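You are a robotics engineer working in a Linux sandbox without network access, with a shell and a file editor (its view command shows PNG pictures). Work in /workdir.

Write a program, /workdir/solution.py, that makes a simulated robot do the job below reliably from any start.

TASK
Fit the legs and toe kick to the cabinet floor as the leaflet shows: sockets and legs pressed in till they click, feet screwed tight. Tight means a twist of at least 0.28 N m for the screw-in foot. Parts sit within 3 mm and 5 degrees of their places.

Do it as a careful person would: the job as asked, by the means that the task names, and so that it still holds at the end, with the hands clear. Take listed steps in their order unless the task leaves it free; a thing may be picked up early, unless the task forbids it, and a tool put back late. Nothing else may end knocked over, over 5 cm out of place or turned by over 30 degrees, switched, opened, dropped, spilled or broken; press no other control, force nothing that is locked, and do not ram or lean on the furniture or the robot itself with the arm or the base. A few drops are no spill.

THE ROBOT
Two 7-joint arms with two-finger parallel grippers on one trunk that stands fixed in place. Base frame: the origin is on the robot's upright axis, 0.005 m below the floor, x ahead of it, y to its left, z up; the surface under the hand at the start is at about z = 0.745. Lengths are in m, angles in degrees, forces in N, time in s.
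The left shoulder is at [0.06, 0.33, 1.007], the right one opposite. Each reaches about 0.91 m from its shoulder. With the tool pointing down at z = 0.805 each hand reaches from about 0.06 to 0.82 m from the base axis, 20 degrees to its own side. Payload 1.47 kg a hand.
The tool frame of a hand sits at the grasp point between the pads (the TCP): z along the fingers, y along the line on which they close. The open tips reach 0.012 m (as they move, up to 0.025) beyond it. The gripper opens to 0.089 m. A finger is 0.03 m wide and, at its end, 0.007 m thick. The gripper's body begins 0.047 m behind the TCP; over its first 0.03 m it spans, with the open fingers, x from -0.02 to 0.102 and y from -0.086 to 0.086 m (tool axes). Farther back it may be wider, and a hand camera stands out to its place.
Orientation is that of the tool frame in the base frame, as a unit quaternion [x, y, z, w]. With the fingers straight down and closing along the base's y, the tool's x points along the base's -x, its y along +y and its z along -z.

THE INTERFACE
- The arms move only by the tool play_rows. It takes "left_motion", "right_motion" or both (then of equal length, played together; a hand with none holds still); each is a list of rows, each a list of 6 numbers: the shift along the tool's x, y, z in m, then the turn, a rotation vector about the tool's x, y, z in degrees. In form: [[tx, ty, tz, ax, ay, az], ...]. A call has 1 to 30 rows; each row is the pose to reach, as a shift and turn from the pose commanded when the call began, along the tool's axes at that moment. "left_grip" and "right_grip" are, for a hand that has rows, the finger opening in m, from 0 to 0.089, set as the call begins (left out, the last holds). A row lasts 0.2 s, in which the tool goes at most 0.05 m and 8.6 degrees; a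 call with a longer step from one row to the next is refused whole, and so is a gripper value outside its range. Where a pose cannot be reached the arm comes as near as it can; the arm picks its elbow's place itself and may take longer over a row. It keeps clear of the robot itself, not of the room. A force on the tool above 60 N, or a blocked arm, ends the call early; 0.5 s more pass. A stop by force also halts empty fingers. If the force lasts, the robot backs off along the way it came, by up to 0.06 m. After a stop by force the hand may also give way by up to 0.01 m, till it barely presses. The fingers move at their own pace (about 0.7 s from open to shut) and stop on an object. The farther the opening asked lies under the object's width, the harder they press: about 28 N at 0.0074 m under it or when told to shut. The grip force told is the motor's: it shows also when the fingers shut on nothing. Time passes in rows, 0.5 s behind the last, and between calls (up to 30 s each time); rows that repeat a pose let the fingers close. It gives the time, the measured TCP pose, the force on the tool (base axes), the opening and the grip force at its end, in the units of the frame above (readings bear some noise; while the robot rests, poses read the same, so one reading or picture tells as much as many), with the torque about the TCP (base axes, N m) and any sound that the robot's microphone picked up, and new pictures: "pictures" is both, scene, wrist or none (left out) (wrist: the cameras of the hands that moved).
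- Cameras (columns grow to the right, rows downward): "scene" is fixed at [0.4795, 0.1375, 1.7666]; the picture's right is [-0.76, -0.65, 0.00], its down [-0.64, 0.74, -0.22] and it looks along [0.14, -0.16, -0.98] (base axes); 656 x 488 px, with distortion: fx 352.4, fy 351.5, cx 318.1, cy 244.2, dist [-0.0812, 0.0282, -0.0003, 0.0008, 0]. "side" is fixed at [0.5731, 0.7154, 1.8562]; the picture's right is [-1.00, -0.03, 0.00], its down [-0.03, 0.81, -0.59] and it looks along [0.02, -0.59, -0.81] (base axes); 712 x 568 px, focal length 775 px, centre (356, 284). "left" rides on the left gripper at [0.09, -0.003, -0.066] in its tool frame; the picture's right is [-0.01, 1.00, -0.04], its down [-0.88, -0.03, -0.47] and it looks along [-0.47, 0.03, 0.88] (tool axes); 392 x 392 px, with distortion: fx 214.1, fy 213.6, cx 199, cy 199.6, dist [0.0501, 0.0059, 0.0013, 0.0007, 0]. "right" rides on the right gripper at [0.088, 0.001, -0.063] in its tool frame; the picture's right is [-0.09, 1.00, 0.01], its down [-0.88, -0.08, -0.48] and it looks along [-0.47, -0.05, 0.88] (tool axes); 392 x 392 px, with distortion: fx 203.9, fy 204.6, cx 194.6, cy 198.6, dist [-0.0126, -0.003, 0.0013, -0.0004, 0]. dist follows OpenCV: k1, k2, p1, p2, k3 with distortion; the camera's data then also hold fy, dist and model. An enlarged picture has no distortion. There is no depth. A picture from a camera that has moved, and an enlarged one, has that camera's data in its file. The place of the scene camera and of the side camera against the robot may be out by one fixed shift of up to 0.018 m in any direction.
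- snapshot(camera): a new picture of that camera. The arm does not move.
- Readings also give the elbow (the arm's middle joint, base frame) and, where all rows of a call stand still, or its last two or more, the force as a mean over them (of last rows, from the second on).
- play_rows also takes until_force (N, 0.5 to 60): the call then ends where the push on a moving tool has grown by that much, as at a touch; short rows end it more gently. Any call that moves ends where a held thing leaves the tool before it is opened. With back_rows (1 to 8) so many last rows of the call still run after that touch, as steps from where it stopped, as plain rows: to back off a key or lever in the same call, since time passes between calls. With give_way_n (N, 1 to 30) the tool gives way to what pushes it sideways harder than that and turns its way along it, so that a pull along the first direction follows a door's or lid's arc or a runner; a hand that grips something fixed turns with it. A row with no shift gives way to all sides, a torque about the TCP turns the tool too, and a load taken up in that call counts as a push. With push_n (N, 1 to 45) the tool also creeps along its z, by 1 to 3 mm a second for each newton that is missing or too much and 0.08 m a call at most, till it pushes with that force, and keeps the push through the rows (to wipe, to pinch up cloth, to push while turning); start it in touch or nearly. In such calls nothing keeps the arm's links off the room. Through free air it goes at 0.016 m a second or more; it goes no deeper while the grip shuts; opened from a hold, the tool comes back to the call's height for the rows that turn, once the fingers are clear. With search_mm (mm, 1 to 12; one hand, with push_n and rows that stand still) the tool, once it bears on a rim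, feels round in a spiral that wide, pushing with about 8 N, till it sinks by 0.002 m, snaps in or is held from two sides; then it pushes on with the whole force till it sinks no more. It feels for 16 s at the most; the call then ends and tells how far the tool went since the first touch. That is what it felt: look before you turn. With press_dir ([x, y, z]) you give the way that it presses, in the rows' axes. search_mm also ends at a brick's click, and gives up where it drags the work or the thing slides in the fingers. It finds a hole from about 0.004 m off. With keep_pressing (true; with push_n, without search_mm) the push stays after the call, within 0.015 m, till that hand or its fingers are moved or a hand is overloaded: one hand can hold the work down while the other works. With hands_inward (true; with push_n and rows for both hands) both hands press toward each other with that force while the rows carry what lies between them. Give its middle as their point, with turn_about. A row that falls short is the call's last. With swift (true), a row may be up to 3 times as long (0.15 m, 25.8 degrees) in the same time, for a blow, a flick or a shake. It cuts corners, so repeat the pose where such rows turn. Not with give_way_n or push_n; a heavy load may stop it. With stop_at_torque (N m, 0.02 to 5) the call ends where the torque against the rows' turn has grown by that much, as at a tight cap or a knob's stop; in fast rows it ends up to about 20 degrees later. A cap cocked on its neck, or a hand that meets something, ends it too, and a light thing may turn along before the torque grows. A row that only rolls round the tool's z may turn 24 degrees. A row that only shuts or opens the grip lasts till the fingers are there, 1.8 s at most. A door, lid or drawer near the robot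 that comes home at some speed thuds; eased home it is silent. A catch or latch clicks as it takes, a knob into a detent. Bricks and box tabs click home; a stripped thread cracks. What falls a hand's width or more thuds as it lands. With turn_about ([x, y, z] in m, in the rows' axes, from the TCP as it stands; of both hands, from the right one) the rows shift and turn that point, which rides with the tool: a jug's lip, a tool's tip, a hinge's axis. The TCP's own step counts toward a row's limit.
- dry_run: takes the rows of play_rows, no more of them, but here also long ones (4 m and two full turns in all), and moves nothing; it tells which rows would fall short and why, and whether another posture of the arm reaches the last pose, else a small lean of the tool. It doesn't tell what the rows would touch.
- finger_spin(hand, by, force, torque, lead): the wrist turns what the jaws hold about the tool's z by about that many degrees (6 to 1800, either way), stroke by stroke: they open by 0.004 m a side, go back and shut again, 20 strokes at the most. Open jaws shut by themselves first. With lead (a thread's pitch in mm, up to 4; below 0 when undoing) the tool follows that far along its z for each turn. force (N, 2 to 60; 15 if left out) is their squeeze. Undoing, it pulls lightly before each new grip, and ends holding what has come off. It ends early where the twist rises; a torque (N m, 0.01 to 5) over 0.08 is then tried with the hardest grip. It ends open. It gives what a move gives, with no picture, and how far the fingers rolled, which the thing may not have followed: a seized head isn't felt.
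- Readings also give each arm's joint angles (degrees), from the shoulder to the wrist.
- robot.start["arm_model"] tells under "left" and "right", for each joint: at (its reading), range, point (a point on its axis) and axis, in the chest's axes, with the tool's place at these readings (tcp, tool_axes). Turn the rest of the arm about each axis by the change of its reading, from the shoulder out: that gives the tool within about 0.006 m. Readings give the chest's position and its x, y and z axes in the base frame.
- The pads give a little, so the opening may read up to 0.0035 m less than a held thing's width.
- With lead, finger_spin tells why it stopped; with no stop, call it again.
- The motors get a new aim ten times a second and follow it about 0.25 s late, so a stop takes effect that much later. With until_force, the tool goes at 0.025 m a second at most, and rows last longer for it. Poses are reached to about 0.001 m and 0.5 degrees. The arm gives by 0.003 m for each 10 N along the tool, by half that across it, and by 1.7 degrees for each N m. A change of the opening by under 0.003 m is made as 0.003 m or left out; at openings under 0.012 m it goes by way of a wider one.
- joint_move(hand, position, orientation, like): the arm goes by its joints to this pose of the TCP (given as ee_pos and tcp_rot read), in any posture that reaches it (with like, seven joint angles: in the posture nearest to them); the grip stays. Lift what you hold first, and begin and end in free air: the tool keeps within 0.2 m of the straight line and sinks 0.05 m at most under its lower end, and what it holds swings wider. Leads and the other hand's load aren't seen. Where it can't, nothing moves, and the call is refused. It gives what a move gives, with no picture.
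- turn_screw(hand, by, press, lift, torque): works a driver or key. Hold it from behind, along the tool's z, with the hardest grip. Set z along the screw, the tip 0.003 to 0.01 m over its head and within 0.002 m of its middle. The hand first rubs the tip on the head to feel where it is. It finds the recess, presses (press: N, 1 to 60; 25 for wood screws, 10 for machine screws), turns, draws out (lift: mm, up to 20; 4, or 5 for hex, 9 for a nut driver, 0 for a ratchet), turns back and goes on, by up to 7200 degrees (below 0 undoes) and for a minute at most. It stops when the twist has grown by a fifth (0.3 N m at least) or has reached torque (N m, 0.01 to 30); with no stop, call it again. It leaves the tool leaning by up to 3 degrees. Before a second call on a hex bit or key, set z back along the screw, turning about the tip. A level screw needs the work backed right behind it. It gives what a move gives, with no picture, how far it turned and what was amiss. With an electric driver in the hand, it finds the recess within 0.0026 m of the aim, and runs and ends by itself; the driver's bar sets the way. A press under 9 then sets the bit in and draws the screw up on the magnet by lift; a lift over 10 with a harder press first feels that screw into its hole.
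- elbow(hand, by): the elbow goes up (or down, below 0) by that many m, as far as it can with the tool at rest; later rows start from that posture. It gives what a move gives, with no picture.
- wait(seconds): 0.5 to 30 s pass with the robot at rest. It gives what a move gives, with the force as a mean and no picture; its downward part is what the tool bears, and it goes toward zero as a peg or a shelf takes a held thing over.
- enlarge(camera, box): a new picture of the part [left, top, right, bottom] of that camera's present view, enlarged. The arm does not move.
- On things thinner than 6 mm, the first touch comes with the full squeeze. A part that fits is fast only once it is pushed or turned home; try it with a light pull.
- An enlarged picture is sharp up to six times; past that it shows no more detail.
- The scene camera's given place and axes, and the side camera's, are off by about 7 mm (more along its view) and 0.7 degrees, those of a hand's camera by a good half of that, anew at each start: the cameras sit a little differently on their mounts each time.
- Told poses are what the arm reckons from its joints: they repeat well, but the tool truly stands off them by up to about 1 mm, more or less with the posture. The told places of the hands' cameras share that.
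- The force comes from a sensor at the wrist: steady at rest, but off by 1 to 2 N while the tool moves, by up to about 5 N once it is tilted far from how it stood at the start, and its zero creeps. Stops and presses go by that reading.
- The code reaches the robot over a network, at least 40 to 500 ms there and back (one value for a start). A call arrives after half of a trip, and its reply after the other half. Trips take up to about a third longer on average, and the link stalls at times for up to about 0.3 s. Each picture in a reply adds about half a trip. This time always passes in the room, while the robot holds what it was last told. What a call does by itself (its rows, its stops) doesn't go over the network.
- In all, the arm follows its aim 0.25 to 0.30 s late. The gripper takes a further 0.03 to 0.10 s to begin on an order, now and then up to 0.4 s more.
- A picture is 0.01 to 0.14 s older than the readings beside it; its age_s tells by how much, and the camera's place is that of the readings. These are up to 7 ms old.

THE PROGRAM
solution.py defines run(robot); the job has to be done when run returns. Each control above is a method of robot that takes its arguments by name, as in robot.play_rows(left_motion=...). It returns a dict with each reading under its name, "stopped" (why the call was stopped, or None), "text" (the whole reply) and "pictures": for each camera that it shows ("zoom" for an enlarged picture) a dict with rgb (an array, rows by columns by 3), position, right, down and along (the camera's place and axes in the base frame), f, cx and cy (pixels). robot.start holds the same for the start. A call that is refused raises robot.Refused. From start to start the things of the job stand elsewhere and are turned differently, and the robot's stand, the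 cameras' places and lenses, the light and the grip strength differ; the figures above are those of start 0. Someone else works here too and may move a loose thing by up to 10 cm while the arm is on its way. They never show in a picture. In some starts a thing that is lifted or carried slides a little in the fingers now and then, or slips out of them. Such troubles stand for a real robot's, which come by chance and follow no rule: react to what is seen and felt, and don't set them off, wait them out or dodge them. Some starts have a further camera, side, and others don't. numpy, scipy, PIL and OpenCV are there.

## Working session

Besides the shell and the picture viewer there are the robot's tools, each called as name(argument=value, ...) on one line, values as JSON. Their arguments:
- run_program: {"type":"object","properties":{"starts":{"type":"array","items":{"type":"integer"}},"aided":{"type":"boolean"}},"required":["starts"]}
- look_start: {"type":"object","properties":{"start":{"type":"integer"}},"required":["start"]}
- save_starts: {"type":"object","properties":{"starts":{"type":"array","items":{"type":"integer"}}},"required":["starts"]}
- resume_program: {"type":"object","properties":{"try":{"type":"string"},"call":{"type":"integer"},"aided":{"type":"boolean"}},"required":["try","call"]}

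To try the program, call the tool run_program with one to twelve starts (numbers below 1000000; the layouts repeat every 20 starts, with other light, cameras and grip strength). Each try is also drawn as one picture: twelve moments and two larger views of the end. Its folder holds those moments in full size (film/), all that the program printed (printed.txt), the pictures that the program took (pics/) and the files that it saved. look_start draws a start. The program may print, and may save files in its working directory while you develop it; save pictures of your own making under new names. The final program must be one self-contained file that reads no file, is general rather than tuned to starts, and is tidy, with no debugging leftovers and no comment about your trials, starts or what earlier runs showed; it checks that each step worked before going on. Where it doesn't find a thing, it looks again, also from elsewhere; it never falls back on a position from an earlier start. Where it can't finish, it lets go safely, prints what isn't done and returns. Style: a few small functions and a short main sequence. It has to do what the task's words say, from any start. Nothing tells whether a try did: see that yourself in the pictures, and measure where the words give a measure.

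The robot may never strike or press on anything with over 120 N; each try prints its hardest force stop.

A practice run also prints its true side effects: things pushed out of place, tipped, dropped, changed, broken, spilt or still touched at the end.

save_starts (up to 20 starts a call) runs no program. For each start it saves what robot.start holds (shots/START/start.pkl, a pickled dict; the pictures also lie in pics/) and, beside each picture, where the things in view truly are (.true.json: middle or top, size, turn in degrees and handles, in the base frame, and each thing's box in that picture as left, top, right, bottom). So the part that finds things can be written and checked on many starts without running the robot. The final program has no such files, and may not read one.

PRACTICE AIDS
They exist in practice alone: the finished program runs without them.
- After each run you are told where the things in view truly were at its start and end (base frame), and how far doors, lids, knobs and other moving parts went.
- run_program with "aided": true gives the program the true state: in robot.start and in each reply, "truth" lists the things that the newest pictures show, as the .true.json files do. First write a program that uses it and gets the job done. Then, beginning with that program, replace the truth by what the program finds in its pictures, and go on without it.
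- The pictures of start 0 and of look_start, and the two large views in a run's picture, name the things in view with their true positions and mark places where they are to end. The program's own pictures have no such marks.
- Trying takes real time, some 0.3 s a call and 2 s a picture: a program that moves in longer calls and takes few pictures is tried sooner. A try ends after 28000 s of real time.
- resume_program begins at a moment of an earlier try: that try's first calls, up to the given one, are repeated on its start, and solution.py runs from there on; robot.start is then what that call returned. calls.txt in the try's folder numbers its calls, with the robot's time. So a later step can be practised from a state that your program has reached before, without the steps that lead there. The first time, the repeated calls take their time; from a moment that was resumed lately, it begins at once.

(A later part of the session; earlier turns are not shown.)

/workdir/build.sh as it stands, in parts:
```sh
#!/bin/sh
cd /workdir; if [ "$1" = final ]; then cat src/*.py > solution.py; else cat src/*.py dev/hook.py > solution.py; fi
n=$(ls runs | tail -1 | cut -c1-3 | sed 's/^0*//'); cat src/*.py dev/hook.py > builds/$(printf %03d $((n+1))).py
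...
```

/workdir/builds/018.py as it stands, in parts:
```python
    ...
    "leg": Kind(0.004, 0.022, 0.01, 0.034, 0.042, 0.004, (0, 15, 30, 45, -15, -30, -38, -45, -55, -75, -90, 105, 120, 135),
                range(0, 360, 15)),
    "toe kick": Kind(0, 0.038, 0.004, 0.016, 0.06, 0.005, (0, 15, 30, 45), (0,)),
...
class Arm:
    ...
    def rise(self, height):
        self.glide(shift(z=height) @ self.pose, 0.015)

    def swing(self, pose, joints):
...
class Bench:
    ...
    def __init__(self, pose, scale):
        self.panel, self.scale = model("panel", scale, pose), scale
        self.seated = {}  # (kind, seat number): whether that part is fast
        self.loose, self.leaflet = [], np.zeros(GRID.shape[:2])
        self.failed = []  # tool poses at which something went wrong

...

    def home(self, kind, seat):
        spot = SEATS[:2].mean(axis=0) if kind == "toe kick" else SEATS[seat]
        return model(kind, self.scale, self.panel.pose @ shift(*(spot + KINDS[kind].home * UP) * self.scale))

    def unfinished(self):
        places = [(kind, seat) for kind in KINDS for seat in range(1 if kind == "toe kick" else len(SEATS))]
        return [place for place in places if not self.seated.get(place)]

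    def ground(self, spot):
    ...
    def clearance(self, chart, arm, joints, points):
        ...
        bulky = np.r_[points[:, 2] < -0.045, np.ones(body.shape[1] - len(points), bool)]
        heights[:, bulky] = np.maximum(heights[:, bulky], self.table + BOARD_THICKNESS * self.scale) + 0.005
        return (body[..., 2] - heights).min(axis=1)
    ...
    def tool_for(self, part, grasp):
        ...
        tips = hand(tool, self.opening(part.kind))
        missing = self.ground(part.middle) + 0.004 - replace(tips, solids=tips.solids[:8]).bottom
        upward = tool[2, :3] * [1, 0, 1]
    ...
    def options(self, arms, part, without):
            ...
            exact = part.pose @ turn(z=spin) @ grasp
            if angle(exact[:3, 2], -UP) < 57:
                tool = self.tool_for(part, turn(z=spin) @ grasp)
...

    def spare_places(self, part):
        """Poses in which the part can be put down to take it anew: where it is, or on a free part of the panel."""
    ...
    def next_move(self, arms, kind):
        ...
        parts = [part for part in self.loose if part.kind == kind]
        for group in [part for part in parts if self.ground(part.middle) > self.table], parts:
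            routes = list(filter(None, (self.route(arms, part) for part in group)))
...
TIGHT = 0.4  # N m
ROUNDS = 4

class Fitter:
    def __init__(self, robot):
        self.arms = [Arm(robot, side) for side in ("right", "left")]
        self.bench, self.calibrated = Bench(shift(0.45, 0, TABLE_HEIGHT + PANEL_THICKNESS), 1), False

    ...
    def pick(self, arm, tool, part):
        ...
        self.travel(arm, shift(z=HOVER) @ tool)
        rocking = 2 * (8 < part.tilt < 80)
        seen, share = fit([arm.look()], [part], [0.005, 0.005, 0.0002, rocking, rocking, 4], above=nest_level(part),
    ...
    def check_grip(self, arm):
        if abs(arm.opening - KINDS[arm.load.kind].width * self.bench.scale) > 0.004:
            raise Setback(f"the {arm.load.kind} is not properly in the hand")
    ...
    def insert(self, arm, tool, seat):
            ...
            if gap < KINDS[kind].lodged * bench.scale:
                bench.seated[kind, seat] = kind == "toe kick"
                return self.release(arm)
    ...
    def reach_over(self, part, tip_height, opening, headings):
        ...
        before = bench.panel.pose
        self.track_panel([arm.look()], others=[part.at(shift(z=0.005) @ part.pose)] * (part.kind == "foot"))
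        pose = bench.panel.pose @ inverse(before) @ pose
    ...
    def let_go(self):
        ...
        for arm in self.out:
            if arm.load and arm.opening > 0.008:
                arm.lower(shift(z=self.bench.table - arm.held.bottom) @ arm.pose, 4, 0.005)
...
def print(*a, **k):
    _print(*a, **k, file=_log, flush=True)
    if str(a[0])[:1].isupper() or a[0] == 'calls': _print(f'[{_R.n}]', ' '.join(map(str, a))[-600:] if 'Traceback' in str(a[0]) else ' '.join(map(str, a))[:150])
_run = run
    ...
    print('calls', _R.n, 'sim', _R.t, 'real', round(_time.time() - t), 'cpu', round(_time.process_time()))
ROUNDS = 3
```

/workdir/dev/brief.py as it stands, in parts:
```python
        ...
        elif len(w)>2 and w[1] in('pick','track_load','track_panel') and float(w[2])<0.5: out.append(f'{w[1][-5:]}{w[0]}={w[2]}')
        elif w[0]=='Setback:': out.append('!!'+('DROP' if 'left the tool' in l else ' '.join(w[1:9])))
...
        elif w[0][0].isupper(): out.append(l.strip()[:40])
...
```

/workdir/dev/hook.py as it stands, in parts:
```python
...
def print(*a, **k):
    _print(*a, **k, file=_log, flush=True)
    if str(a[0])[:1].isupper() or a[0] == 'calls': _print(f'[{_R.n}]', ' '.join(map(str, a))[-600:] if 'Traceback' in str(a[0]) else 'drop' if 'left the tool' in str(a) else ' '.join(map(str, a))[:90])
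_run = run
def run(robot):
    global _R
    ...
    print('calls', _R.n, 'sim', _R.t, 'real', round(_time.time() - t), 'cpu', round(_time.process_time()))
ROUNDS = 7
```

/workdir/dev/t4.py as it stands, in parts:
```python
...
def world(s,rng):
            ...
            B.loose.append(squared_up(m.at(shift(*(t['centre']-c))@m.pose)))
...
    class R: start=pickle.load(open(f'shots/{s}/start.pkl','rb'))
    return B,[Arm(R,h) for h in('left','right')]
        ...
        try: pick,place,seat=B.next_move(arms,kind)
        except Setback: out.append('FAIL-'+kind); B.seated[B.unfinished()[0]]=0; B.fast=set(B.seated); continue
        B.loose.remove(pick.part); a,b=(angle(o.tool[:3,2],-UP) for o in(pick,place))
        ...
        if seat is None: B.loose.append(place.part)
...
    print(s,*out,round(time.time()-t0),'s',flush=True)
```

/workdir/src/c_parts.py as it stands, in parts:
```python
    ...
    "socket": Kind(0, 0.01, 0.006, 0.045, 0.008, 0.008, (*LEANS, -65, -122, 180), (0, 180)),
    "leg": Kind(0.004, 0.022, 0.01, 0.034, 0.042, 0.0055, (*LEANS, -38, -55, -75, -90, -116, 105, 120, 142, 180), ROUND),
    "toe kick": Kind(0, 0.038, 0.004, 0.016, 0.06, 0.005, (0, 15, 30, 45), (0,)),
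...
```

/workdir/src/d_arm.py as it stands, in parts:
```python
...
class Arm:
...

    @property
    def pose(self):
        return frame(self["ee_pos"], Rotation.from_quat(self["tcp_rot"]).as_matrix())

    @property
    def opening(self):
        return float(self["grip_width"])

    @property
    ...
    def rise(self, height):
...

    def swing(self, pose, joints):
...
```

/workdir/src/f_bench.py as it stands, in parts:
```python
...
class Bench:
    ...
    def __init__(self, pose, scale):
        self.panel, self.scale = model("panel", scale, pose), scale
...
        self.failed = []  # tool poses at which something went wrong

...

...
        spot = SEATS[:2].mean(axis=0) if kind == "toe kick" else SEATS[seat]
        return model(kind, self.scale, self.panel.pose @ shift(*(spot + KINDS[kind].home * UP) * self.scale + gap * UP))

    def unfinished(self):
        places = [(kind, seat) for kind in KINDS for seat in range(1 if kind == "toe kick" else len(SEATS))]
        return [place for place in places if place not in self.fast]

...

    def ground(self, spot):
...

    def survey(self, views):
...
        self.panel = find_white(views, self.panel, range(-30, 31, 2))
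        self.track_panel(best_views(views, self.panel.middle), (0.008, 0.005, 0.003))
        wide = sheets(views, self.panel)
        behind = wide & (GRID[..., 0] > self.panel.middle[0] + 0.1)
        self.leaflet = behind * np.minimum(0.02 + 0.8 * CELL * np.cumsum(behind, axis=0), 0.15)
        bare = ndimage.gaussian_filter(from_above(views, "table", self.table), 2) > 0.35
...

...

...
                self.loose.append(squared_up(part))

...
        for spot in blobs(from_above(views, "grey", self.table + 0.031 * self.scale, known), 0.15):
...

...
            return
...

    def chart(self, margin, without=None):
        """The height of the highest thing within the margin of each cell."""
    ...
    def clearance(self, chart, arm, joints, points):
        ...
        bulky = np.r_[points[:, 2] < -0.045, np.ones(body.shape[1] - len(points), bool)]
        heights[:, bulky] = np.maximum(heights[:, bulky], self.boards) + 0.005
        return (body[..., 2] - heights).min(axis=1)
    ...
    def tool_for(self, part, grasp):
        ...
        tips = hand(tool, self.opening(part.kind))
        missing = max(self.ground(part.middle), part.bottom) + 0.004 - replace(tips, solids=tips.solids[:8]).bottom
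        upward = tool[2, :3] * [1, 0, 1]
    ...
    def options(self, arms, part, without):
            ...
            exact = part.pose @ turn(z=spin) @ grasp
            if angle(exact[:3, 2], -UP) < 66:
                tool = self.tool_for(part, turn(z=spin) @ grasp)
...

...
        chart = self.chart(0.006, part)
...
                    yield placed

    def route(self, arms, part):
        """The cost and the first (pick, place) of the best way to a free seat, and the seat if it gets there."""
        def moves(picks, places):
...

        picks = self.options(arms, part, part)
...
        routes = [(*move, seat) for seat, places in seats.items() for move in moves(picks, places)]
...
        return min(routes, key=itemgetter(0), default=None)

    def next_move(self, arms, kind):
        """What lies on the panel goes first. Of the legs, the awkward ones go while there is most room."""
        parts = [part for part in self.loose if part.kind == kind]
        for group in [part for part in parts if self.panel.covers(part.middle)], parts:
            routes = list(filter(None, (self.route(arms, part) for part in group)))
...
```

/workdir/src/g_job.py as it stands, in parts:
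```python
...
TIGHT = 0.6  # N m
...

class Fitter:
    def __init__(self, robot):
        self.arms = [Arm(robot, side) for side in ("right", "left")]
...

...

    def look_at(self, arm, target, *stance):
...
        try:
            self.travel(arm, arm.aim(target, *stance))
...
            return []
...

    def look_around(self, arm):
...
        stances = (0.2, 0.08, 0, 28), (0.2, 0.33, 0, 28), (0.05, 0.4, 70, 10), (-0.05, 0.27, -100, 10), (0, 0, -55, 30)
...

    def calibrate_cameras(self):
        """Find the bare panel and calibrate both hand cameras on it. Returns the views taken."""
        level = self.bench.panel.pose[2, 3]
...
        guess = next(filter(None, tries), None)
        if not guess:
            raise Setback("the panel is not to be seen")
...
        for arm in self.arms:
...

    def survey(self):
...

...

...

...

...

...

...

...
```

View /workdir/v/a.png

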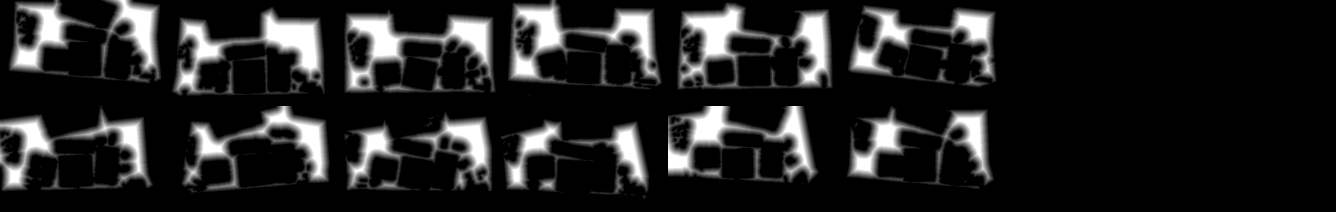

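```bash
cd /workdir && cat > /tmp/p.py <<'E'
import sys; sys.path.insert(0,'dev')
from sub import sub,cut
sub('src/c_parts.py','-116, 105, 120, 180)','-116, 105, 120, 142, 180)')
cut('src/f_bench.py','    def survey(self','    def chart(self','''    def survey(self, views):
        """Find the panel, the leaflet, the bare table and the loose parts."""
        self.panel = find_white(views, self.panel, range(-30, 31, 2))
        self.track_panel(best_views(views, self.panel.middle), (0.008, 0.005, 0.003))
        wide = sheets(views, self.panel)
        behind = wide & (GRID[..., 0] > self.panel.middle[0] + 0.1)
        self.leaflet = behind * np.minimum(0.02 + 0.8 * CELL * np.cumsum(behind, axis=0), 0.15)
        bare = ndimage.gaussian_filter(from_above(views, "table", self.table), 2) > 0.35
        self.free = GRID[ndimage.distance_transform_edt(bare) * CELL > 0.06]
        self.loose, self.found = [], []
        if self.missing("toe kick"):
            self.take_in([find_toe_kick(views, self.scale, self.boards)])
        self.find_small_parts(views, cv2.dilate(np.uint8(wide), disc(0.01)))
        self.search_seats(views)

    def missing(self, kind):
        return len(self.free_seats(kind)) > sum(part.kind == kind for part in self.loose)

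    def take_in(self, matches, known=()):
        """Count the best matches among the loose parts, as long as such parts are missing."""
        self.found += matches
        for part, share in sorted(matches, key=itemgetter(1), reverse=True):
            taken = any(thing.covers(part.middle, 0.008) for thing in known) or any(
                other.distance(part.middle[None]) < 0.008 for other in self.loose)
            if share > 0.33 and self.missing(part.kind) and not taken:
                self.loose.append(squared_up(part))

    def find_small_parts(self, views, barred):
        known, matches = self.fitted + self.loose, []
        for spot in blobs(from_above(views, "grey", self.table + 0.031 * self.scale, known), 0.15):
            if not barred[cell_of(spot)] and not any(thing.covers(spot, 0.004) for thing in known):
                matches.append(identify(views, spot, self.scale, self.ground(spot), known))
                if matches[-1][1] < 0.6:
                    matches.append(identify(views, spot, self.scale, self.ground(spot) + 0.02, known))
        self.take_in(matches, known)

    def search_seats(self, views):
        """A part that slipped from the hand may have fallen into a seat or onto its rim."""
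        kind = self.unfinished()[0][0]
        if not self.missing(kind):
            return
        rules, matches = KINDS[kind], []
        for seat, gap, rocking in product(self.free_seats(kind), (rules.lodged - 0.004, 0.002, rules.entry), (0, 2)):
            home = self.home(kind, seat)
            part, share = fit(best_views(views, home.middle, 6), [home.at(shift(z=gap) @ home.pose)],
                              [0.003, 0.003, 0.003, rocking, rocking, 2], others=self.fitted, above=self.boards - 0.005)
            matches.append((part, share - 0.02 * rocking, seat, (part.pose - home.pose)[:3, 3]))
        part, share, seat, offset = max(matches, key=itemgetter(1))
        if share > 0.33 and part.tilt < 4 and length(offset[:2]) < 0.002 and offset[2] < rules.lodged * self.scale:
            self.seated[kind, seat] = offset[2]
        else:
            self.take_in([(part, share)])

''')
sub('src/f_bench.py','''        self.seated = {}  # (kind, seat number): whether that part is fast
        self.loose, self.leaflet = [], np.zeros(GRID.shape[:2])
''','''        self.seated = {}  # (kind, seat number): how far that part still is above home
        self.fast = set()
        self.loose, self.leaflet, self.free = [], np.zeros(GRID.shape[:2]), []
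''','''    @property
    def fitted(self):
        return [self.home(*place) for place in self.seated]
''','''    @property
    def boards(self):
        return self.table + BOARD_THICKNESS * self.scale

    @property
    def fitted(self):
        return [self.home(*place, gap) for place, gap in self.seated.items()]
''','def home(self, kind, seat):','def home(self, kind, seat, gap=0.0):','shift(*(spot + KINDS[kind].home * UP) * self.scale))','shift(*(spot + KINDS[kind].home * UP) * self.scale + gap * UP))',
'''if not self.seated.get(place)]
''','''if place not in self.fast]

    def free_seats(self, kind):
        return [seat for other, seat in self.unfinished() if other == kind and (kind, seat) not in self.seated]
''','self.table + BOARD_THICKNESS * self.scale) + 0.005','self.boards) + 0.005','missing = self.ground(part.middle) + 0.004','missing = max(self.ground(part.middle), part.bottom) + 0.004','-UP) < 57','-UP) < 66')
cut('src/f_bench.py','    def spare_places','    def next_move','''    def stops(self, part):
        """Poses in which the part can be put down to take it anew, on the bare table or on the panel."""
        spots = [self.free[length(self.free - wish).argmin()]
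                 for wish in (part.middle[:2], (0.55, -0.35), (0.55, 0.35)) if len(self.free)]
        spots += [*apply(self.panel.pose, np.outer([-0.02, 0.08, -0.075], [0, self.scale, 0]))[:, :2]]
        chart = self.chart(0.006, part)
        for spot, tilt in product(spots, STOPS[part.kind]):
            for heading in range(0, 360, 30 if max(tilt) % 180 or part.kind == "socket" else 360):
                placed = resting(part.at(self.panel.pose @ turn(z=heading) @ turn(*tilt)), spot, self.ground(spot))
                if placed.tilt < part.tilt + 15 and chart[cell_of(placed.points)].max() < placed.bottom + 0.001:
                    yield placed

    def route(self, arms, part):
        """The cost and the first (pick, place) of the best way to a free seat, and the seat if it gets there."""
        def moves(picks, places):
            return [(pick.cost + place.cost + 100 * length(pick.part.middle - place.part.middle), pick, place)
                    for key, pick in picks.items() if (place := places.get(key))]

        picks = self.options(arms, part, part)
        seats = {seat: self.options(arms, self.home(part.kind, seat), part) for seat in self.free_seats(part.kind)}
        routes = [(*move, seat) for seat, places in seats.items() for move in moves(picks, places)]
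        for stop in self.stops(part) if picks and not routes else ():
            holds = self.options(arms, stop, part)
            # With no way on from there either, it is progress to have the part more upright, or off the panel.
            onward = min((cost for places in seats.values() for cost, *_ in moves(holds, places)),
                         default=2000 + 20 * stop.tilt + 300 * self.panel.covers(stop.middle))
            routes += [(cost + onward, *move, None) for cost, *move in moves(picks, holds)]
        return min(routes, key=itemgetter(0), default=None)

''')
sub('src/f_bench.py','if self.ground(part.middle) > self.table]','if self.panel.covers(part.middle)]')
sub('src/d_arm.py','''        self.glide(shift(z=height) @ self.pose, 0.015)
''','''        self.play(np.outer(np.linspace(0, height, int(height / 0.016) + 2)[1:], np.r_[self.pose[2, :3], 0, 0, 0]))
''')
G='src/g_job.py'
cut(G,'    def look_at','    def calibrate_cameras','''    def look_at(self, arm, target, *stance):
        """The view of the target from that stance, in a list that is empty if the arm cannot get there."""
        try:
            self.travel(arm, arm.aim(target, *stance))
        except arm.robot.Refused:
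            return []
        return [arm.look()]

    def look_around(self, arm):
        """Views of this arm's side of the table, from other places each time."""
        stances = (0.2, 0.08, 0, 28), (0.2, 0.33, 0, 28), (0.05, 0.4, 70, 10), (-0.05, 0.27, -100, 10), (0, 0, -55, 30)
        middle = self.bench.panel.middle + turn(z=137 * self.surveys)[:3, 0] * 0.02 * min(self.surveys, 3)
        return [view for x, y, roll, lean in stances
                for view in self.look_at(arm, middle + [x, y * arm.outward, 0], 0.35, roll * arm.outward, lean)]

''')
cut(G,'        tries = (find_panel','    def find_open_end','''        tries = (find_panel(view, level) for x, y in product((0.45, 0.6, 0.3), (0, 0.15, -0.15))
                 for view in self.look_at(self.arms[y > 0], np.array([x, y, level]), 0.4))
        guess = next(filter(None, tries), None)
        if not guess:
            raise Setback("the panel is not to be seen")
        self.bench, sessions = Bench(*guess), []
        for arm in self.arms:
            sessions.append(self.look_around(arm))
            for distance, roll, lean in (0.27, -120, 0), (0.24, -30, 35), (0.24, 55, 35), (0.27, 120, 0):
                sessions[-1] += self.look_at(arm, guess[0][:3, 3], distance, roll * arm.outward, lean)
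        pose, scale, corrections = calibrate(sessions, *guess)
        for arm, views, arm.correction in zip(self.arms, sessions, corrections):
            for view in views:
                view.pose = view.pose @ arm.correction
        self.bench = Bench(pose, scale)
        return sum(sessions, [])

    def survey(self):
        views = sum(map(self.look_around, self.arms), []) if self.surveys else self.calibrate_cameras()
        self.surveys += 1
        self.bench.survey(views)
        for part in self.bench.loose:
            if part.kind == "leg" and 30 < part.tilt < 150:
                self.find_open_end(part)

''')
sub(G,'self.bench, self.calibrated = Bench(shift(0.45, 0, TABLE_HEIGHT + PANEL_THICKNESS), 1), False','self.bench, self.surveys = Bench(shift(0.45, 0, TABLE_HEIGHT + PANEL_THICKNESS), 1), 0',
'self.bench.scale) > 0.004','self.bench.scale) > 0.006','bench.seated[kind, seat] = kind == "toe kick"','bench.seated[kind, seat] = gap',
', others=[part.at(shift(z=0.005) @ part.pose)] * (part.kind == "foot"))',')','ROUNDS = 4','ROUNDS, MOVES = 12, 50  # how often to look round anew, and the moves in one round, at most',
'rocking = 2 * (8 < part.tilt < 80)','rocking = 2 * (8 < part.tilt % 90 < 82)')
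cut(G,'    def screw_tight','    def let_go','''    def screw_tight(self, seat):
        """Run the foot down its thread, then tighten it while pressing, so that the panel does not turn along."""
        bench, place, opening = self.bench, ("foot", seat), self.bench.opening("foot")
        arm = self.reach_over(bench.home(*place, bench.seated[place]), 0.024 * bench.scale, opening, ROUND)
        degree = np.array([0, 0, PITCH * bench.scale / 360, 0, 0, 1])
        for _ in range(6):
            arm.regrip(opening, -160 - arm.roll)
            stopped = arm.play(np.outer(np.arange(1, 31) * 10.5, degree), stop_at_torque=0.12)
            bench.seated[place] = max(bench.seated[place] - (arm.roll + 160) * degree[2], 0)
            print("   stroke", round(arm.roll), round(bench.seated[place] * 1e3, 1), arm["moment"][2], arm.opening)
            if stopped:
                break
        if arm.roll > 90:
            arm.regrip(opening, -90)
        arm.play(np.zeros((4, 6)), push_n=20, keep_pressing=True)
        for _ in range(24):
            arm.play(np.outer([1.5, 2.5, 2.5], degree), push_n=20, keep_pressing=True)
            torque = arm["moment"][2]
            print("   tighten", torque, arm["ft_force"])
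            if torque > TIGHT:
                break
        arm.grip(opening)
        arm.rise(0.04)
        if torque <= TIGHT or bench.seated[place] > 0.003:
            raise Setback("the foot is not screwed down tight")

    def move_next(self, kind):
        """Bring a part into a free seat, or to where it can be taken better."""
        bench = self.bench
        pick, place, seat = bench.next_move(self.arms, kind)
        for arm in self.arms:
            arm.clicked = False
        try:
            self.pick(pick.arm, pick.tool, pick.part)
            if seat is None:
                self.put_down(place.arm, place.tool, place.part)
            else:
                self.insert(place.arm, place.tool, seat)
        except (Setback, pick.arm.robot.Refused):
            if pick.part in bench.loose:
                bench.failed.append(pick.tool)
            elif pick.arm.holds:
                bench.failed.append(place.tool)
                self.put_down(pick.arm, pick.tool, pick.part)
            raise
        if seat is None and kind != "leg":
            self.survey()

    def fit_all(self):
        bench = self.bench
        for _ in range(MOVES):
            for kind, seat in bench.seated.keys() - bench.fast:
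                if kind == "foot":
                    self.screw_tight(seat)
                elif kind != "toe kick":
                    self.press_home(bench.home(kind, seat))
                bench.seated[kind, seat] = 0
                bench.fast.add((kind, seat))
            if bench.unfinished():
                self.move_next(bench.unfinished()[0][0])

''')
sub(G,'if arm.load and arm.opening > 0.008:','if arm.holds:','''        bench.loose.remove(part)
        self.check_grip(arm)
        arm.rise(0.03)
''','''        self.check_grip(arm)
        bench.loose.remove(part)
        arm.rise(0.03)
''','''            arm.grip(OPEN)
''','''            arm.grip(OPEN)

    def stand_clear(self):
        for arm in self.out:
            self.park(arm)
''','range(0, 360, 15))','ROUND)')
cut(G,'def run(robot)',None,'''def attempt(robot, *steps):
    try:
        for step in steps:
            step()
    except (Setback, robot.Refused) as trouble:
        print("Setback:", trouble)


def run(robot):
    fitter = Fitter(robot)
    for _ in range(ROUNDS):
        if fitter.bench.unfinished():
            attempt(robot, fitter.let_go, fitter.survey, fitter.fit_all)
    attempt(robot, fitter.let_go, fitter.stand_clear)
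    left = [f"{kind} {seat + 1}" for kind, seat in fitter.bench.unfinished()]
    print("Not done: " + ", ".join(left) if left else "All parts are fitted.")
''')
sub('src/d_arm.py','''    @property
    def held(self):''','''    @property
    def holds(self):
        return self.load is not None and self.opening > 0.008

    @property
    def held(self):''')
sub('dev/hook.py','ROUNDS = 3','ROUNDS = 7')
sub('dev/brief.py',"w[0]=='Looking': out.append('!!'+' '.join(w[2:9]))","w[0]=='Setback:': out.append('!!'+('DROP' if 'left the tool' in l else ' '.join(w[1:9])))\n        elif w[0]=='bore': out.append('b'+w[1][1:4])")
sub('dev/hook.py',"else ' '.join(map(str, a))[:150])","else 'drop' if 'left the tool' in str(a) else ' '.join(map(str, a))[:90])")
sub('dev/t4.py',"B.seated[B.unfinished()[0]]=True; continue","B.seated[B.unfinished()[0]]=0; B.fast=set(B.seated); continue","else: B.seated[kind,seat]=True","else: B.seated[kind,seat]=0; B.fast=set(B.seated)\n        for x in arms: x.parked=x is not pick.arm","    class R:","    B.free=np.array([(.78,-.42),(.72,.42)])\n    class R:")
sub('dev/t2.py','ROOM=1','ROOM=0')
E
python3 /tmp/p.py; ./build.sh; export OMP_NUM_THREADS=1 OPENBLAS_NUM_THREADS=1; (python3 dev/t4.py 0 3 & python3 dev/t4.py 5 7; wait); dev/two.sh dev/t2.py "23" "24"
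```

```text
5 sL0 sL2 sL1 sL3 lR~(15,15;188) lL2(52,38;204) lR3(52,38;204) lR1 lR0 tR0(30,30;140) fR1 fR3 fR2 fR0 31 s
0 sL3 sL2 sL1 sL0 lR~(15,15;157) lR1(52,38;190) lR0 lR2 lR3 tR0(30,30;139) fR1 fR0 fR3 fR2 31 s
1 sR2 sR3(15,15;79) sL0 sR1(25,0;156) lR1(52,38;202) lR0(60,30;198) lR2(45,45;211) lR3 tR0 fL1 fL0 fL2 fL3 19 s
2 sR2 sR0 sR1 sL3 lR1(47,45;311) lR3(47,45;258) lL2(45,45;255) lL0(60,30;205) tL0 fL3 fR1 fL0(15,15;92) fL2(39,15;105) 20 s
6 sL0 sL2 sL1 sL3 lR~(15,0;204) lL2(52,38;204) lR~(15,15;170) lR1(52,38;198) lR3(54,38;230) lR0(52,38;199) tR0(15,15;86) fR1 fR3 fR2 fR0 46 s
24 13 of 16 low 0.50 rejected 0.31 25 s
23 13 of 15 low 0.44 rejected 0.00 28 sTraceback (most recent call last):
  File "/workdir/dev/t2.py", line 18, in <module>
    V,p,sc=first_survey(s); ims+=judge(s,V,Bench(p.pose,sc),truth(s if s<60 else s%20))
                                 ~~~~~^^^^^^^^^^^^^^^^^^^^^^^^^^^^^^^^^^^^^^^^^^^^^^^^^
  File "/workdir/dev/t2.py", line 14, in judge
    print(s,len(B.loose),'of',len(B.found),'low %.2f'%low,'rejected %.2f'%max([x for p,x in B.found if min(length(p.middle-q.middle) for q in B.loose)>0.03]+[0]),*out,round(time.time()-t0),'s',flush=True); return ims+[np.uint8(np.clip(B.room*3000,0,255))[::-3,::-3]]*ROOM
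                                                                                                                                                                                                                                           ^^^^^^
AttributeError: 'Bench' object has no attribute 'room'
Traceback (most recent call last):
  File "/workdir/dev/t2.py", line 18, in <module>
    V,p,sc=first_survey(s); ims+=judge(s,V,Bench(p.pose,sc),truth(s if s<60 else s%20))
                                 ~~~~~^^^^^^^^^^^^^^^^^^^^^^^^^^^^^^^^^^^^^^^^^^^^^^^^^
  File "/workdir/dev/t2.py", line 14, in judge
    print(s,len(B.loose),'of',len(B.found),'low %.2f'%low,'rejected %.2f'%max([x for p,x in B.found if min(length(p.middle-q.middle) for q in B.loose)>0.03]+[0]),*out,round(time.time()-t0),'s',flush=True); return ims+[np.uint8(np.clip(B.room*3000,0,255))[::-3,::-3]]*ROOM
                                                                                                                                                                                                                                           ^^^^^^
AttributeError: 'Bench' object has no attribute 'room'
```

```bash
cd /workdir && sed -i 's/return ims+\[np.uint8.*/return ims/' dev/t2.py
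./build.sh
```

```text
(no output)
```

run_program(starts=[22,25,26,27,28,29,30,32], aided=true)

```text
start 22: the program ran to its end; ended at 705 s after 341 calls; force stops 0; side effects: none; picture: runs/019_start22/film.png
truly, at the start (base frame, m): cabinet floor panel middle [0.389, -0.017, 0.758], turned -103.0 degrees; toe kick middle [0.584, -0.042, 0.809], turned -92.0 degrees; leg socket middle [0.426, 0.318, 0.777], turned 94.0 degrees; leg socket middle [0.433, 0.22, 0.777], turned 94.0 degrees; leg socket middle [0.342, 0.312, 0.777], turned 94.0 degrees; leg socket middle [0.349, 0.214, 0.777], turned 94.0 degrees; cabinet leg middle [0.478, -0.486, 0.765], turned 153.0 degrees; cabinet leg middle [0.384, -0.477, 0.765], turned 104.0 degrees; cabinet leg middle [0.631, -0.304, 0.765], turned -36.0 degrees; cabinet leg middle [0.589, -0.408, 0.765], turned 87.0 degrees; screw-in foot middle [0.324, -0.279, 0.773], turned 126.0 degrees; screw-in foot middle [0.325, -0.364, 0.773], turned 139.0 degrees; screw-in foot middle [0.404, -0.214, 0.767], turned -118.0 degrees; screw-in foot middle [0.407, -0.363, 0.773], turned 2.0 degrees; leg parts board middle [0.416, -0.321, 0.76], turned -90.0 degrees; toe kick parts board middle [0.599, -0.042, 0.766], turned -92.0 degrees
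truly, at the end (base frame, m): cabinet floor panel middle [0.386, -0.018, 0.758], turned -103.0 degrees; toe kick middle [0.584, -0.042, 0.809], turned -92.0 degrees; leg socket middle [0.294, -0.081, 0.774], turned 78.0 degrees; leg socket middle [0.441, 0.054, 0.774], turned 77.0 degrees; leg socket middle [0.404, -0.107, 0.774], turned 77.0 degrees; leg socket middle [0.332, 0.08, 0.774], turned 77.0 degrees; cabinet leg middle [0.404, -0.107, 0.807], turned 47.0 degrees; cabinet leg middle [0.441, 0.054, 0.807], turned 91.0 degrees; cabinet leg middle [0.294, -0.081, 0.807], turned 47.0 degrees; cabinet leg middle [0.576, -0.402, 0.765], turned 179.0 degrees; screw-in foot middle [0.324, -0.279, 0.773], turned 126.0 degrees; screw-in foot middle [0.325, -0.364, 0.773], turned 139.0 degrees; screw-in foot middle [0.404, -0.214, 0.767], turned -118.0 degrees; screw-in foot middle [0.407, -0.363, 0.773], turned 2.0 degrees; toe kick parts board middle [0.599, -0.042, 0.766], turned -92.0 degrees; leg socket parts board middle [0.388, 0.266, 0.76], turned -86.0 degrees
[267] drop
[315] Setback: the fingers do not get down to the leg
[341]  find_small_parts
    matches.append(identify(views, spot, self.scale, self.ground(spot) + 0.02, known))
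                   ~~~~~~~~^^^^^^^^^^^^^^^^^^^^^^^^^^^^^^^^^^^^^^^^^^^^^^^^^^^^^^^^^^
  File "solution.py", line 669, in identify
    matches.append((part, share * greyness(views, part, others) - doubt - 0.025 * rocking - sunk))
                                  ~~~~~~~~^^^^^^^^^^^^^^^^^^^^^
  File "solution.py", line 653, in greyness
    return grey[shown].sum() / (shown.sum() + 0.1 * len(core))
           ~~~~^^^^^^^
IndexError: arrays used as indices must be of integer (or boolean) type

[341] calls 341 sim 704.3 real 684 cpu 85

start 25: the program ran to its end; ended at 1018 s after 464 calls; force stops 0; side effects: none; picture: runs/019_start25/film.png
truly, at the start (base frame, m): cabinet floor panel middle [0.49, -0.028, 0.74], turned -86.0 degrees; toe kick middle [0.715, -0.002, 0.796], turned -94.0 degrees; leg socket middle [0.568, 0.336, 0.762], turned 97.0 degrees; leg socket middle [0.581, 0.23, 0.762], turned 97.0 degrees; leg socket middle [0.476, 0.325, 0.762], turned 97.0 degrees; leg socket middle [0.489, 0.219, 0.762], turned 97.0 degrees; cabinet leg middle [0.56, -0.464, 0.748], turned 50.0 degrees; cabinet leg middle [0.64, -0.338, 0.775], turned 153.0 degrees; cabinet leg middle [0.802, -0.247, 0.748], turned -72.0 degrees; cabinet leg middle [0.662, -0.415, 0.771], turned 24.0 degrees; screw-in foot middle [0.474, -0.253, 0.756], turned 77.0 degrees; screw-in foot middle [0.478, -0.345, 0.756], turned 44.0 degrees; screw-in foot middle [0.565, -0.249, 0.756], turned -74.0 degrees; screw-in foot middle [0.569, -0.341, 0.756], turned 105.0 degrees; leg parts board middle [0.577, -0.294, 0.742], turned -87.0 degrees; leg socket parts board middle [0.528, 0.277, 0.742], turned -83.0 degrees
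truly, at the end (base frame, m): cabinet floor panel middle [0.488, -0.027, 0.74], turned -86.0 degrees; toe kick middle [0.715, -0.002, 0.796], turned -94.0 degrees; leg socket middle [0.535, -0.114, 0.758], turned 94.0 degrees; leg socket middle [0.4, 0.057, 0.758], turned 94.0 degrees; leg socket middle [0.412, -0.123, 0.758], turned 94.0 degrees; leg socket middle [0.522, 0.066, 0.758], turned 94.0 degrees; cabinet leg middle [0.56, -0.464, 0.748], turned 50.0 degrees; cabinet leg middle [0.64, -0.338, 0.775], turned 153.0 degrees; cabinet leg middle [0.802, -0.247, 0.748], turned -72.0 degrees; cabinet leg middle [0.4, 0.058, 0.793], turned -170.0 degrees; screw-in foot middle [0.474, -0.253, 0.756], turned 77.0 degrees; screw-in foot middle [0.478, -0.345, 0.756], turned 44.0 degrees; screw-in foot middle [0.565, -0.249, 0.756], turned -74.0 degrees; screw-in foot middle [0.569, -0.341, 0.756], turned 105.0 degrees
[200] Setback: the leg did not click
[246] Setback: the leg did not click
[288] Setback: the leg did not click
[331] Setback: the leg did not click
[374] Setback: the leg did not click
[416] Setback: the leg did not click
[459] Setback: the leg did not click
[464] Not done: leg 1, leg 2, leg 3, leg 4, toe kick 1, foot 1, foot 2, foot 3, foot 4
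[464] calls 464 sim 1018.4 real 1077 cpu 252

start 26: the program ran to its end; ended at 1005 s after 527 calls; force stops 0; side effects: none; picture: runs/019_start26/film.png
truly, at the start (base frame, m): cabinet floor panel middle [0.475, -0.044, 0.757], turned -83.0 degrees; toe kick middle [0.663, 0.0, 0.815], turned -84.0 degrees; leg socket middle [0.501, 0.366, 0.779], turned 96.0 degrees; leg socket middle [0.512, 0.257, 0.779], turned 96.0 degrees; leg socket middle [0.406, 0.357, 0.779], turned 96.0 degrees; leg socket middle [0.417, 0.247, 0.779], turned 96.0 degrees; cabinet leg middle [0.516, -0.436, 0.765], turned -166.0 degrees; cabinet leg middle [0.615, -0.425, 0.765], turned 83.0 degrees; cabinet leg middle [0.802, -0.233, 0.765], turned 82.0 degrees; cabinet leg middle [0.794, -0.34, 0.765], turned -113.0 degrees; screw-in foot middle [0.427, -0.255, 0.773], turned 115.0 degrees; screw-in foot middle [0.435, -0.35, 0.773], turned 88.0 degrees; screw-in foot middle [0.519, -0.248, 0.773], turned 133.0 degrees; screw-in foot middle [0.527, -0.342, 0.773], turned 131.0 degrees; leg parts board middle [0.534, -0.294, 0.759], turned -85.0 degrees; leg socket parts board middle [0.459, 0.307, 0.759], turned -84.0 degrees
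truly, at the end (base frame, m): cabinet floor panel middle [0.474, -0.043, 0.757], turned -83.0 degrees; toe kick middle [0.663, 0.0, 0.815], turned -84.0 degrees; leg socket middle [0.526, -0.13, 0.775], turned 96.0 degrees; leg socket middle [0.505, 0.054, 0.775], turned 96.0 degrees; leg socket middle [0.401, -0.145, 0.775], turned 97.0 degrees; leg socket middle [0.379, 0.04, 0.775], turned 97.0 degrees; cabinet leg middle [0.401, -0.145, 0.812], turned 36.0 degrees; cabinet leg middle [0.505, 0.054, 0.812], turned 94.0 degrees; cabinet leg middle [0.526, -0.13, 0.812], turned 36.0 degrees; cabinet leg middle [0.379, 0.04, 0.812], turned -41.0 degrees; screw-in foot middle [0.427, -0.255, 0.773], turned 115.0 degrees; screw-in foot middle [0.435, -0.35, 0.773], turned 88.0 degrees; screw-in foot middle [0.519, -0.248, 0.773], turned 133.0 degrees; screw-in foot middle [0.527, -0.342, 0.773], turned 131.0 degrees; leg socket parts board middle [0.459, 0.307, 0.759], turned -84.0 degrees; yellow cloth middle [0.643, 0.578, 0.77], its own corners [[0.547, 0.512, 0.748], [0.643, 0.553, 0.748], [0.759, 0.673, 0.748], [0.63, 0.516, 0.748]], 25% lying open
[183] drop
[337] Setback: the leg did not click
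[371] Setback: the leg did not click
[409] Setback: the leg did not click
[447] Setback: the leg did not click
[484] Setback: the leg did not click
[522] Setback: the leg did not click
[527] Not done: leg 1, toe kick 1, foot 1, foot 2, foot 3, foot 4
[527] calls 527 sim 1005.0 real 1031 cpu 178

start 27: the program ran to its end; ended at 1074 s after 592 calls; force stops 0; side effects: legs foot1 was dropped, not set down; picture: runs/019_start27/film.png
truly, at the start (base frame, m): cabinet floor panel middle [0.473, 0.076, 0.751], turned 11.0 degrees; toe kick middle [0.701, 0.105, 0.809], turned -77.0 degrees; leg socket middle [0.518, 0.43, 0.773], turned 93.0 degrees; leg socket middle [0.523, 0.32, 0.773], turned 93.0 degrees; leg socket middle [0.423, 0.425, 0.773], turned 93.0 degrees; leg socket middle [0.428, 0.316, 0.773], turned 93.0 degrees; cabinet leg middle [0.594, -0.147, 0.787], turned -173.0 degrees; cabinet leg middle [0.602, -0.241, 0.787], turned 162.0 degrees; cabinet leg middle [0.767, -0.165, 0.76], turned 70.0 degrees; cabinet leg middle [0.665, -0.235, 0.787], turned 110.0 degrees; screw-in foot middle [0.428, -0.162, 0.768], turned -18.0 degrees; screw-in foot middle [0.437, -0.256, 0.768], turned -26.0 degrees; screw-in foot middle [0.52, -0.153, 0.768], turned -130.0 degrees; screw-in foot middle [0.584, -0.334, 0.762], turned 174.0 degrees; leg socket parts board middle [0.473, 0.373, 0.753], turned -87.0 degrees; leg parts board middle [0.535, -0.199, 0.753], turned -85.0 degrees
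truly, at the end (base frame, m): cabinet floor panel middle [0.469, 0.081, 0.751], turned 11.0 degrees; toe kick middle [0.458, 0.136, 0.805], turned 11.0 degrees; leg socket middle [0.576, 0.015, 0.769], turned 11.0 degrees; leg socket middle [0.552, 0.139, 0.769], turned -170.0 degrees; leg socket middle [0.394, -0.019, 0.769], turned 11.0 degrees; leg socket middle [0.371, 0.105, 0.769], turned -170.0 degrees; cabinet leg middle [0.552, 0.139, 0.806], turned -5.0 degrees; cabinet leg middle [0.371, 0.105, 0.806], turned -145.0 degrees; cabinet leg middle [0.394, -0.019, 0.806], turned 52.0 degrees; cabinet leg middle [0.576, 0.015, 0.806], turned 142.0 degrees; screw-in foot middle [0.43, -0.098, 0.774], turned 103.0 degrees; screw-in foot middle [0.552, 0.139, 0.85], turned 65.0 degrees; screw-in foot middle [0.576, 0.015, 0.85], turned -70.0 degrees; screw-in foot middle [0.371, 0.105, 0.85], turned -81.0 degrees; leg socket parts board middle [0.472, 0.373, 0.753], turned -87.0 degrees
[252] Setback: a pose is out of reach
[380] Setback: the foot is not screwed down tight
[592] All parts are fitted.
[592] calls 592 sim 1073.8 real 1137 cpu 120

start 28: the program ran to its end; ended at 622 s after 305 calls; force stops 0; side effects: none; picture: runs/019_start28/film.png
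truly, at the start (base frame, m): cabinet floor panel middle [0.436, 0.032, 0.754], turned -97.0 degrees; toe kick middle [0.634, 0.004, 0.811], turned -93.0 degrees; leg socket middle [0.564, 0.34, 0.776], turned 66.0 degrees; leg socket middle [0.52, 0.241, 0.776], turned 66.0 degrees; leg socket middle [0.478, 0.378, 0.776], turned 66.0 degrees; leg socket middle [0.434, 0.279, 0.776], turned 66.0 degrees; cabinet leg middle [0.523, -0.236, 0.789], turned 24.0 degrees; cabinet leg middle [0.509, -0.329, 0.789], turned -6.0 degrees; cabinet leg middle [0.687, -0.29, 0.762], turned -172.0 degrees; cabinet leg middle [0.668, -0.41, 0.762], turned 6.0 degrees; screw-in foot middle [0.36, -0.211, 0.771], turned -49.0 degrees; screw-in foot middle [0.346, -0.304, 0.771], turned -34.0 degrees; screw-in foot middle [0.451, -0.225, 0.771], turned 81.0 degrees; screw-in foot middle [0.506, -0.425, 0.764], turned 157.0 degrees; leg parts board middle [0.454, -0.273, 0.756], turned -99.0 degrees; leg socket parts board middle [0.499, 0.31, 0.756], turned -114.0 degrees
truly, at the end (base frame, m): cabinet floor panel middle [0.43, 0.034, 0.754], turned -97.0 degrees; toe kick middle [0.634, 0.004, 0.811], turned -93.0 degrees; leg socket middle [0.461, -0.062, 0.772], turned -97.0 degrees; leg socket middle [0.483, 0.12, 0.772], turned -96.0 degrees; leg socket middle [0.337, -0.047, 0.772], turned -97.0 degrees; leg socket middle [0.359, 0.135, 0.772], turned -97.0 degrees; cabinet leg middle [0.523, -0.236, 0.789], turned 24.0 degrees; cabinet leg middle [0.509, -0.329, 0.789], turned -6.0 degrees; cabinet leg middle [0.687, -0.289, 0.762], turned 98.0 degrees; cabinet leg middle [0.671, -0.387, 0.762], turned -8.0 degrees; screw-in foot middle [0.36, -0.211, 0.771], turned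 -49.0 degrees; screw-in foot middle [0.346, -0.304, 0.771], turned -34.0 degrees; screw-in foot middle [0.451, -0.225, 0.771], turned 81.0 degrees; screw-in foot middle [0.504, -0.423, 0.764], turned 157.0 degrees; leg socket parts board middle [0.499, 0.31, 0.756], turned -114.0 degrees; toe kick parts board middle [0.65, 0.003, 0.763], turned -93.0 degrees
[162] drop
[210] drop
[274] REFUSED 274 joint_move it found no way there; nothing moved
[279] Setback: it found no way there; nothing moved
[305]  find_small_parts
    matches.append(identify(views, spot, self.scale, self.ground(spot) + 0.02, known))
                   ~~~~~~~~^^^^^^^^^^^^^^^^^^^^^^^^^^^^^^^^^^^^^^^^^^^^^^^^^^^^^^^^^^
  File "solution.py", line 669, in identify
    matches.append((part, share * greyness(views, part, others) - doubt - 0.025 * rocking - sunk))
                                  ~~~~~~~~^^^^^^^^^^^^^^^^^^^^^
  File "solution.py", line 653, in greyness
    return grey[shown].sum() / (shown.sum() + 0.1 * len(core))
           ~~~~^^^^^^^
IndexError: arrays used as indices must be of integer (or boolean) type

[305] calls 305 sim 621.7 real 689 cpu 165

start 29: the program ran to its end; ended at 908 s after 501 calls; force stops 0; side effects: none; picture: runs/019_start29/film.png
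truly, at the start (base frame, m): cabinet floor panel middle [0.491, -0.044, 0.743], turned -103.0 degrees; toe kick middle [0.685, -0.109, 0.797], turned -96.0 degrees; leg socket middle [0.6, 0.257, 0.764], turned 71.0 degrees; leg socket middle [0.568, 0.16, 0.764], turned 71.0 degrees; leg socket middle [0.516, 0.285, 0.764], turned 71.0 degrees; leg socket middle [0.409, 0.178, 0.752], turned 71.0 degrees; cabinet leg middle [0.551, -0.318, 0.777], turned 90.0 degrees; cabinet leg middle [0.541, -0.407, 0.777], turned -58.0 degrees; cabinet leg middle [0.606, -0.525, 0.751], turned -68.0 degrees; cabinet leg middle [0.707, -0.362, 0.751], turned -38.0 degrees; screw-in foot middle [0.396, -0.3, 0.759], turned 65.0 degrees; screw-in foot middle [0.386, -0.389, 0.759], turned 150.0 degrees; screw-in foot middle [0.477, -0.228, 0.753], turned 7.0 degrees; screw-in foot middle [0.454, -0.487, 0.753], turned 133.0 degrees; leg parts board middle [0.487, -0.356, 0.745], turned -97.0 degrees; leg socket parts board middle [0.542, 0.223, 0.745], turned -109.0 degrees
truly, at the end (base frame, m): cabinet floor panel middle [0.497, -0.04, 0.743], turned -104.0 degrees; toe kick middle [0.548, -0.053, 0.793], turned -103.0 degrees; leg socket middle [0.4, -0.106, 0.76], turned -104.0 degrees; leg socket middle [0.556, 0.035, 0.76], turned 76.0 degrees; leg socket middle [0.44, 0.063, 0.76], turned -104.0 degrees; leg socket middle [0.515, -0.134, 0.76], turned 76.0 degrees; cabinet leg middle [0.44, 0.063, 0.795], turned 146.0 degrees; cabinet leg middle [0.556, 0.035, 0.795], turned -15.0 degrees; cabinet leg middle [0.4, -0.106, 0.795], turned 21.0 degrees; cabinet leg middle [0.515, -0.134, 0.795], turned 18.0 degrees; screw-in foot middle [0.4, -0.106, 0.836], turned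 43.0 degrees; screw-in foot middle [0.44, 0.063, 0.836], turned 160.0 degrees; screw-in foot middle [0.556, 0.035, 0.836], turned 136.0 degrees; screw-in foot middle [0.515, -0.134, 0.836], turned 120.0 degrees; leg parts board middle [0.487, -0.356, 0.745], turned -97.0 degrees
[501] All parts are fitted.
[501] calls 501 sim 907.5 real 983 cpu 78

start 30: the program ran to its end; ended at 1124 s after 537 calls; force stops 1, the hardest at 62 N; side effects: none; picture: runs/019_start30/film.png
truly, at the start (base frame, m): cabinet floor panel middle [0.491, -0.064, 0.749], turned -96.0 degrees; toe kick middle [0.694, -0.094, 0.801], turned -107.0 degrees; leg socket middle [0.612, 0.25, 0.769], turned 73.0 degrees; leg socket middle [0.583, 0.156, 0.769], turned 73.0 degrees; leg socket middle [0.42, 0.242, 0.757], turned 107.0 degrees; leg socket middle [0.501, 0.181, 0.769], turned 73.0 degrees; cabinet leg middle [0.554, -0.503, 0.756], turned 47.0 degrees; cabinet leg middle [0.54, -0.409, 0.781], turned 81.0 degrees; cabinet leg middle [0.592, -0.32, 0.781], turned 139.0 degrees; cabinet leg middle [0.655, -0.472, 0.756], turned -164.0 degrees; screw-in foot middle [0.385, -0.332, 0.764], turned 166.0 degrees; screw-in foot middle [0.39, -0.417, 0.764], turned -69.0 degrees; screw-in foot middle [0.466, -0.522, 0.758], turned 136.0 degrees; screw-in foot middle [0.473, -0.413, 0.764], turned 33.0 degrees; toe kick parts board middle [0.708, -0.098, 0.757], turned -107.0 degrees; leg parts board middle [0.481, -0.369, 0.751], turned -87.0 degrees
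truly, at the end (base frame, m): cabinet floor panel middle [0.492, -0.064, 0.749], turned -97.0 degrees; toe kick middle [0.542, -0.071, 0.797], turned -97.0 degrees; leg socket middle [0.406, -0.138, 0.765], turned -97.0 degrees; leg socket middle [0.52, -0.152, 0.765], turned 83.0 degrees; leg socket middle [0.54, 0.014, 0.765], turned 83.0 degrees; leg socket middle [0.426, 0.028, 0.765], turned 83.0 degrees; cabinet leg middle [0.426, 0.028, 0.798], turned -46.0 degrees; cabinet leg middle [0.406, -0.138, 0.798], turned 119.0 degrees; cabinet leg middle [0.54, 0.014, 0.798], turned 175.0 degrees; cabinet leg middle [0.52, -0.152, 0.798], turned 23.0 degrees; screw-in foot middle [0.406, -0.138, 0.839], turned 127.0 degrees; screw-in foot middle [0.426, 0.028, 0.839], turned -72.0 degrees; screw-in foot middle [0.54, 0.014, 0.839], turned 84.0 degrees; screw-in foot middle [0.52, -0.152, 0.839], turned 14.0 degrees; leg parts board middle [0.481, -0.369, 0.751], turned -87.0 degrees
[350] Setback: the foot is not properly in the hand
[537] All parts are fitted.
[537] calls 537 sim 1123.8 real 1157 cpu 88

start 32: the program ran to its end; ended at 925 s after 498 calls; force stops 0; side effects: none; picture: runs/019_start32/film.png
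truly, at the start (base frame, m): cabinet floor panel middle [0.404, 0.111, 0.748], turned -90.0 degrees; toe kick middle [0.578, 0.086, 0.801], turned -90.0 degrees; leg socket middle [0.488, 0.417, 0.769], turned 91.0 degrees; leg socket middle [0.49, 0.317, 0.769], turned 91.0 degrees; leg socket middle [0.321, 0.441, 0.757], turned 54.0 degrees; leg socket middle [0.403, 0.316, 0.769], turned 91.0 degrees; cabinet leg middle [0.486, -0.067, 0.756], turned -24.0 degrees; cabinet leg middle [0.388, -0.064, 0.756], turned -178.0 degrees; cabinet leg middle [0.539, -0.167, 0.781], turned 103.0 degrees; cabinet leg middle [0.69, -0.205, 0.756], turned -48.0 degrees; screw-in foot middle [0.332, -0.137, 0.764], turned -64.0 degrees; screw-in foot middle [0.319, -0.223, 0.764], turned -125.0 degrees; screw-in foot middle [0.496, -0.334, 0.758], turned 39.0 degrees; screw-in foot middle [0.403, -0.235, 0.764], turned 83.0 degrees; leg parts board middle [0.419, -0.193, 0.75], turned -98.0 degrees; toe kick parts board middle [0.593, 0.086, 0.757], turned -90.0 degrees
truly, at the end (base frame, m): cabinet floor panel middle [0.403, 0.111, 0.748], turned -90.0 degrees; toe kick middle [0.453, 0.111, 0.797], turned -90.0 degrees; leg socket middle [0.441, 0.027, 0.765], turned -91.0 degrees; leg socket middle [0.441, 0.196, 0.765], turned 90.0 degrees; leg socket middle [0.326, 0.196, 0.765], turned -90.0 degrees; leg socket middle [0.326, 0.027, 0.765], turned 90.0 degrees; cabinet leg middle [0.326, 0.027, 0.798], turned 50.0 degrees; cabinet leg middle [0.326, 0.196, 0.798], turned -30.0 degrees; cabinet leg middle [0.441, 0.196, 0.798], turned 139.0 degrees; cabinet leg middle [0.441, 0.027, 0.798], turned 105.0 degrees; screw-in foot middle [0.326, 0.027, 0.839],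 turned 97.0 degrees; screw-in foot middle [0.441, 0.196, 0.839], turned 64.0 degrees; screw-in foot middle [0.326, 0.196, 0.839], turned -116.0 degrees; screw-in foot middle [0.441, 0.027, 0.839], turned -114.0 degrees; leg socket parts board middle [0.446, 0.366, 0.75], turned -89.0 degrees
[498] All parts are fitted.
[498] calls 498 sim 925.2 real 1003 cpu 74
```

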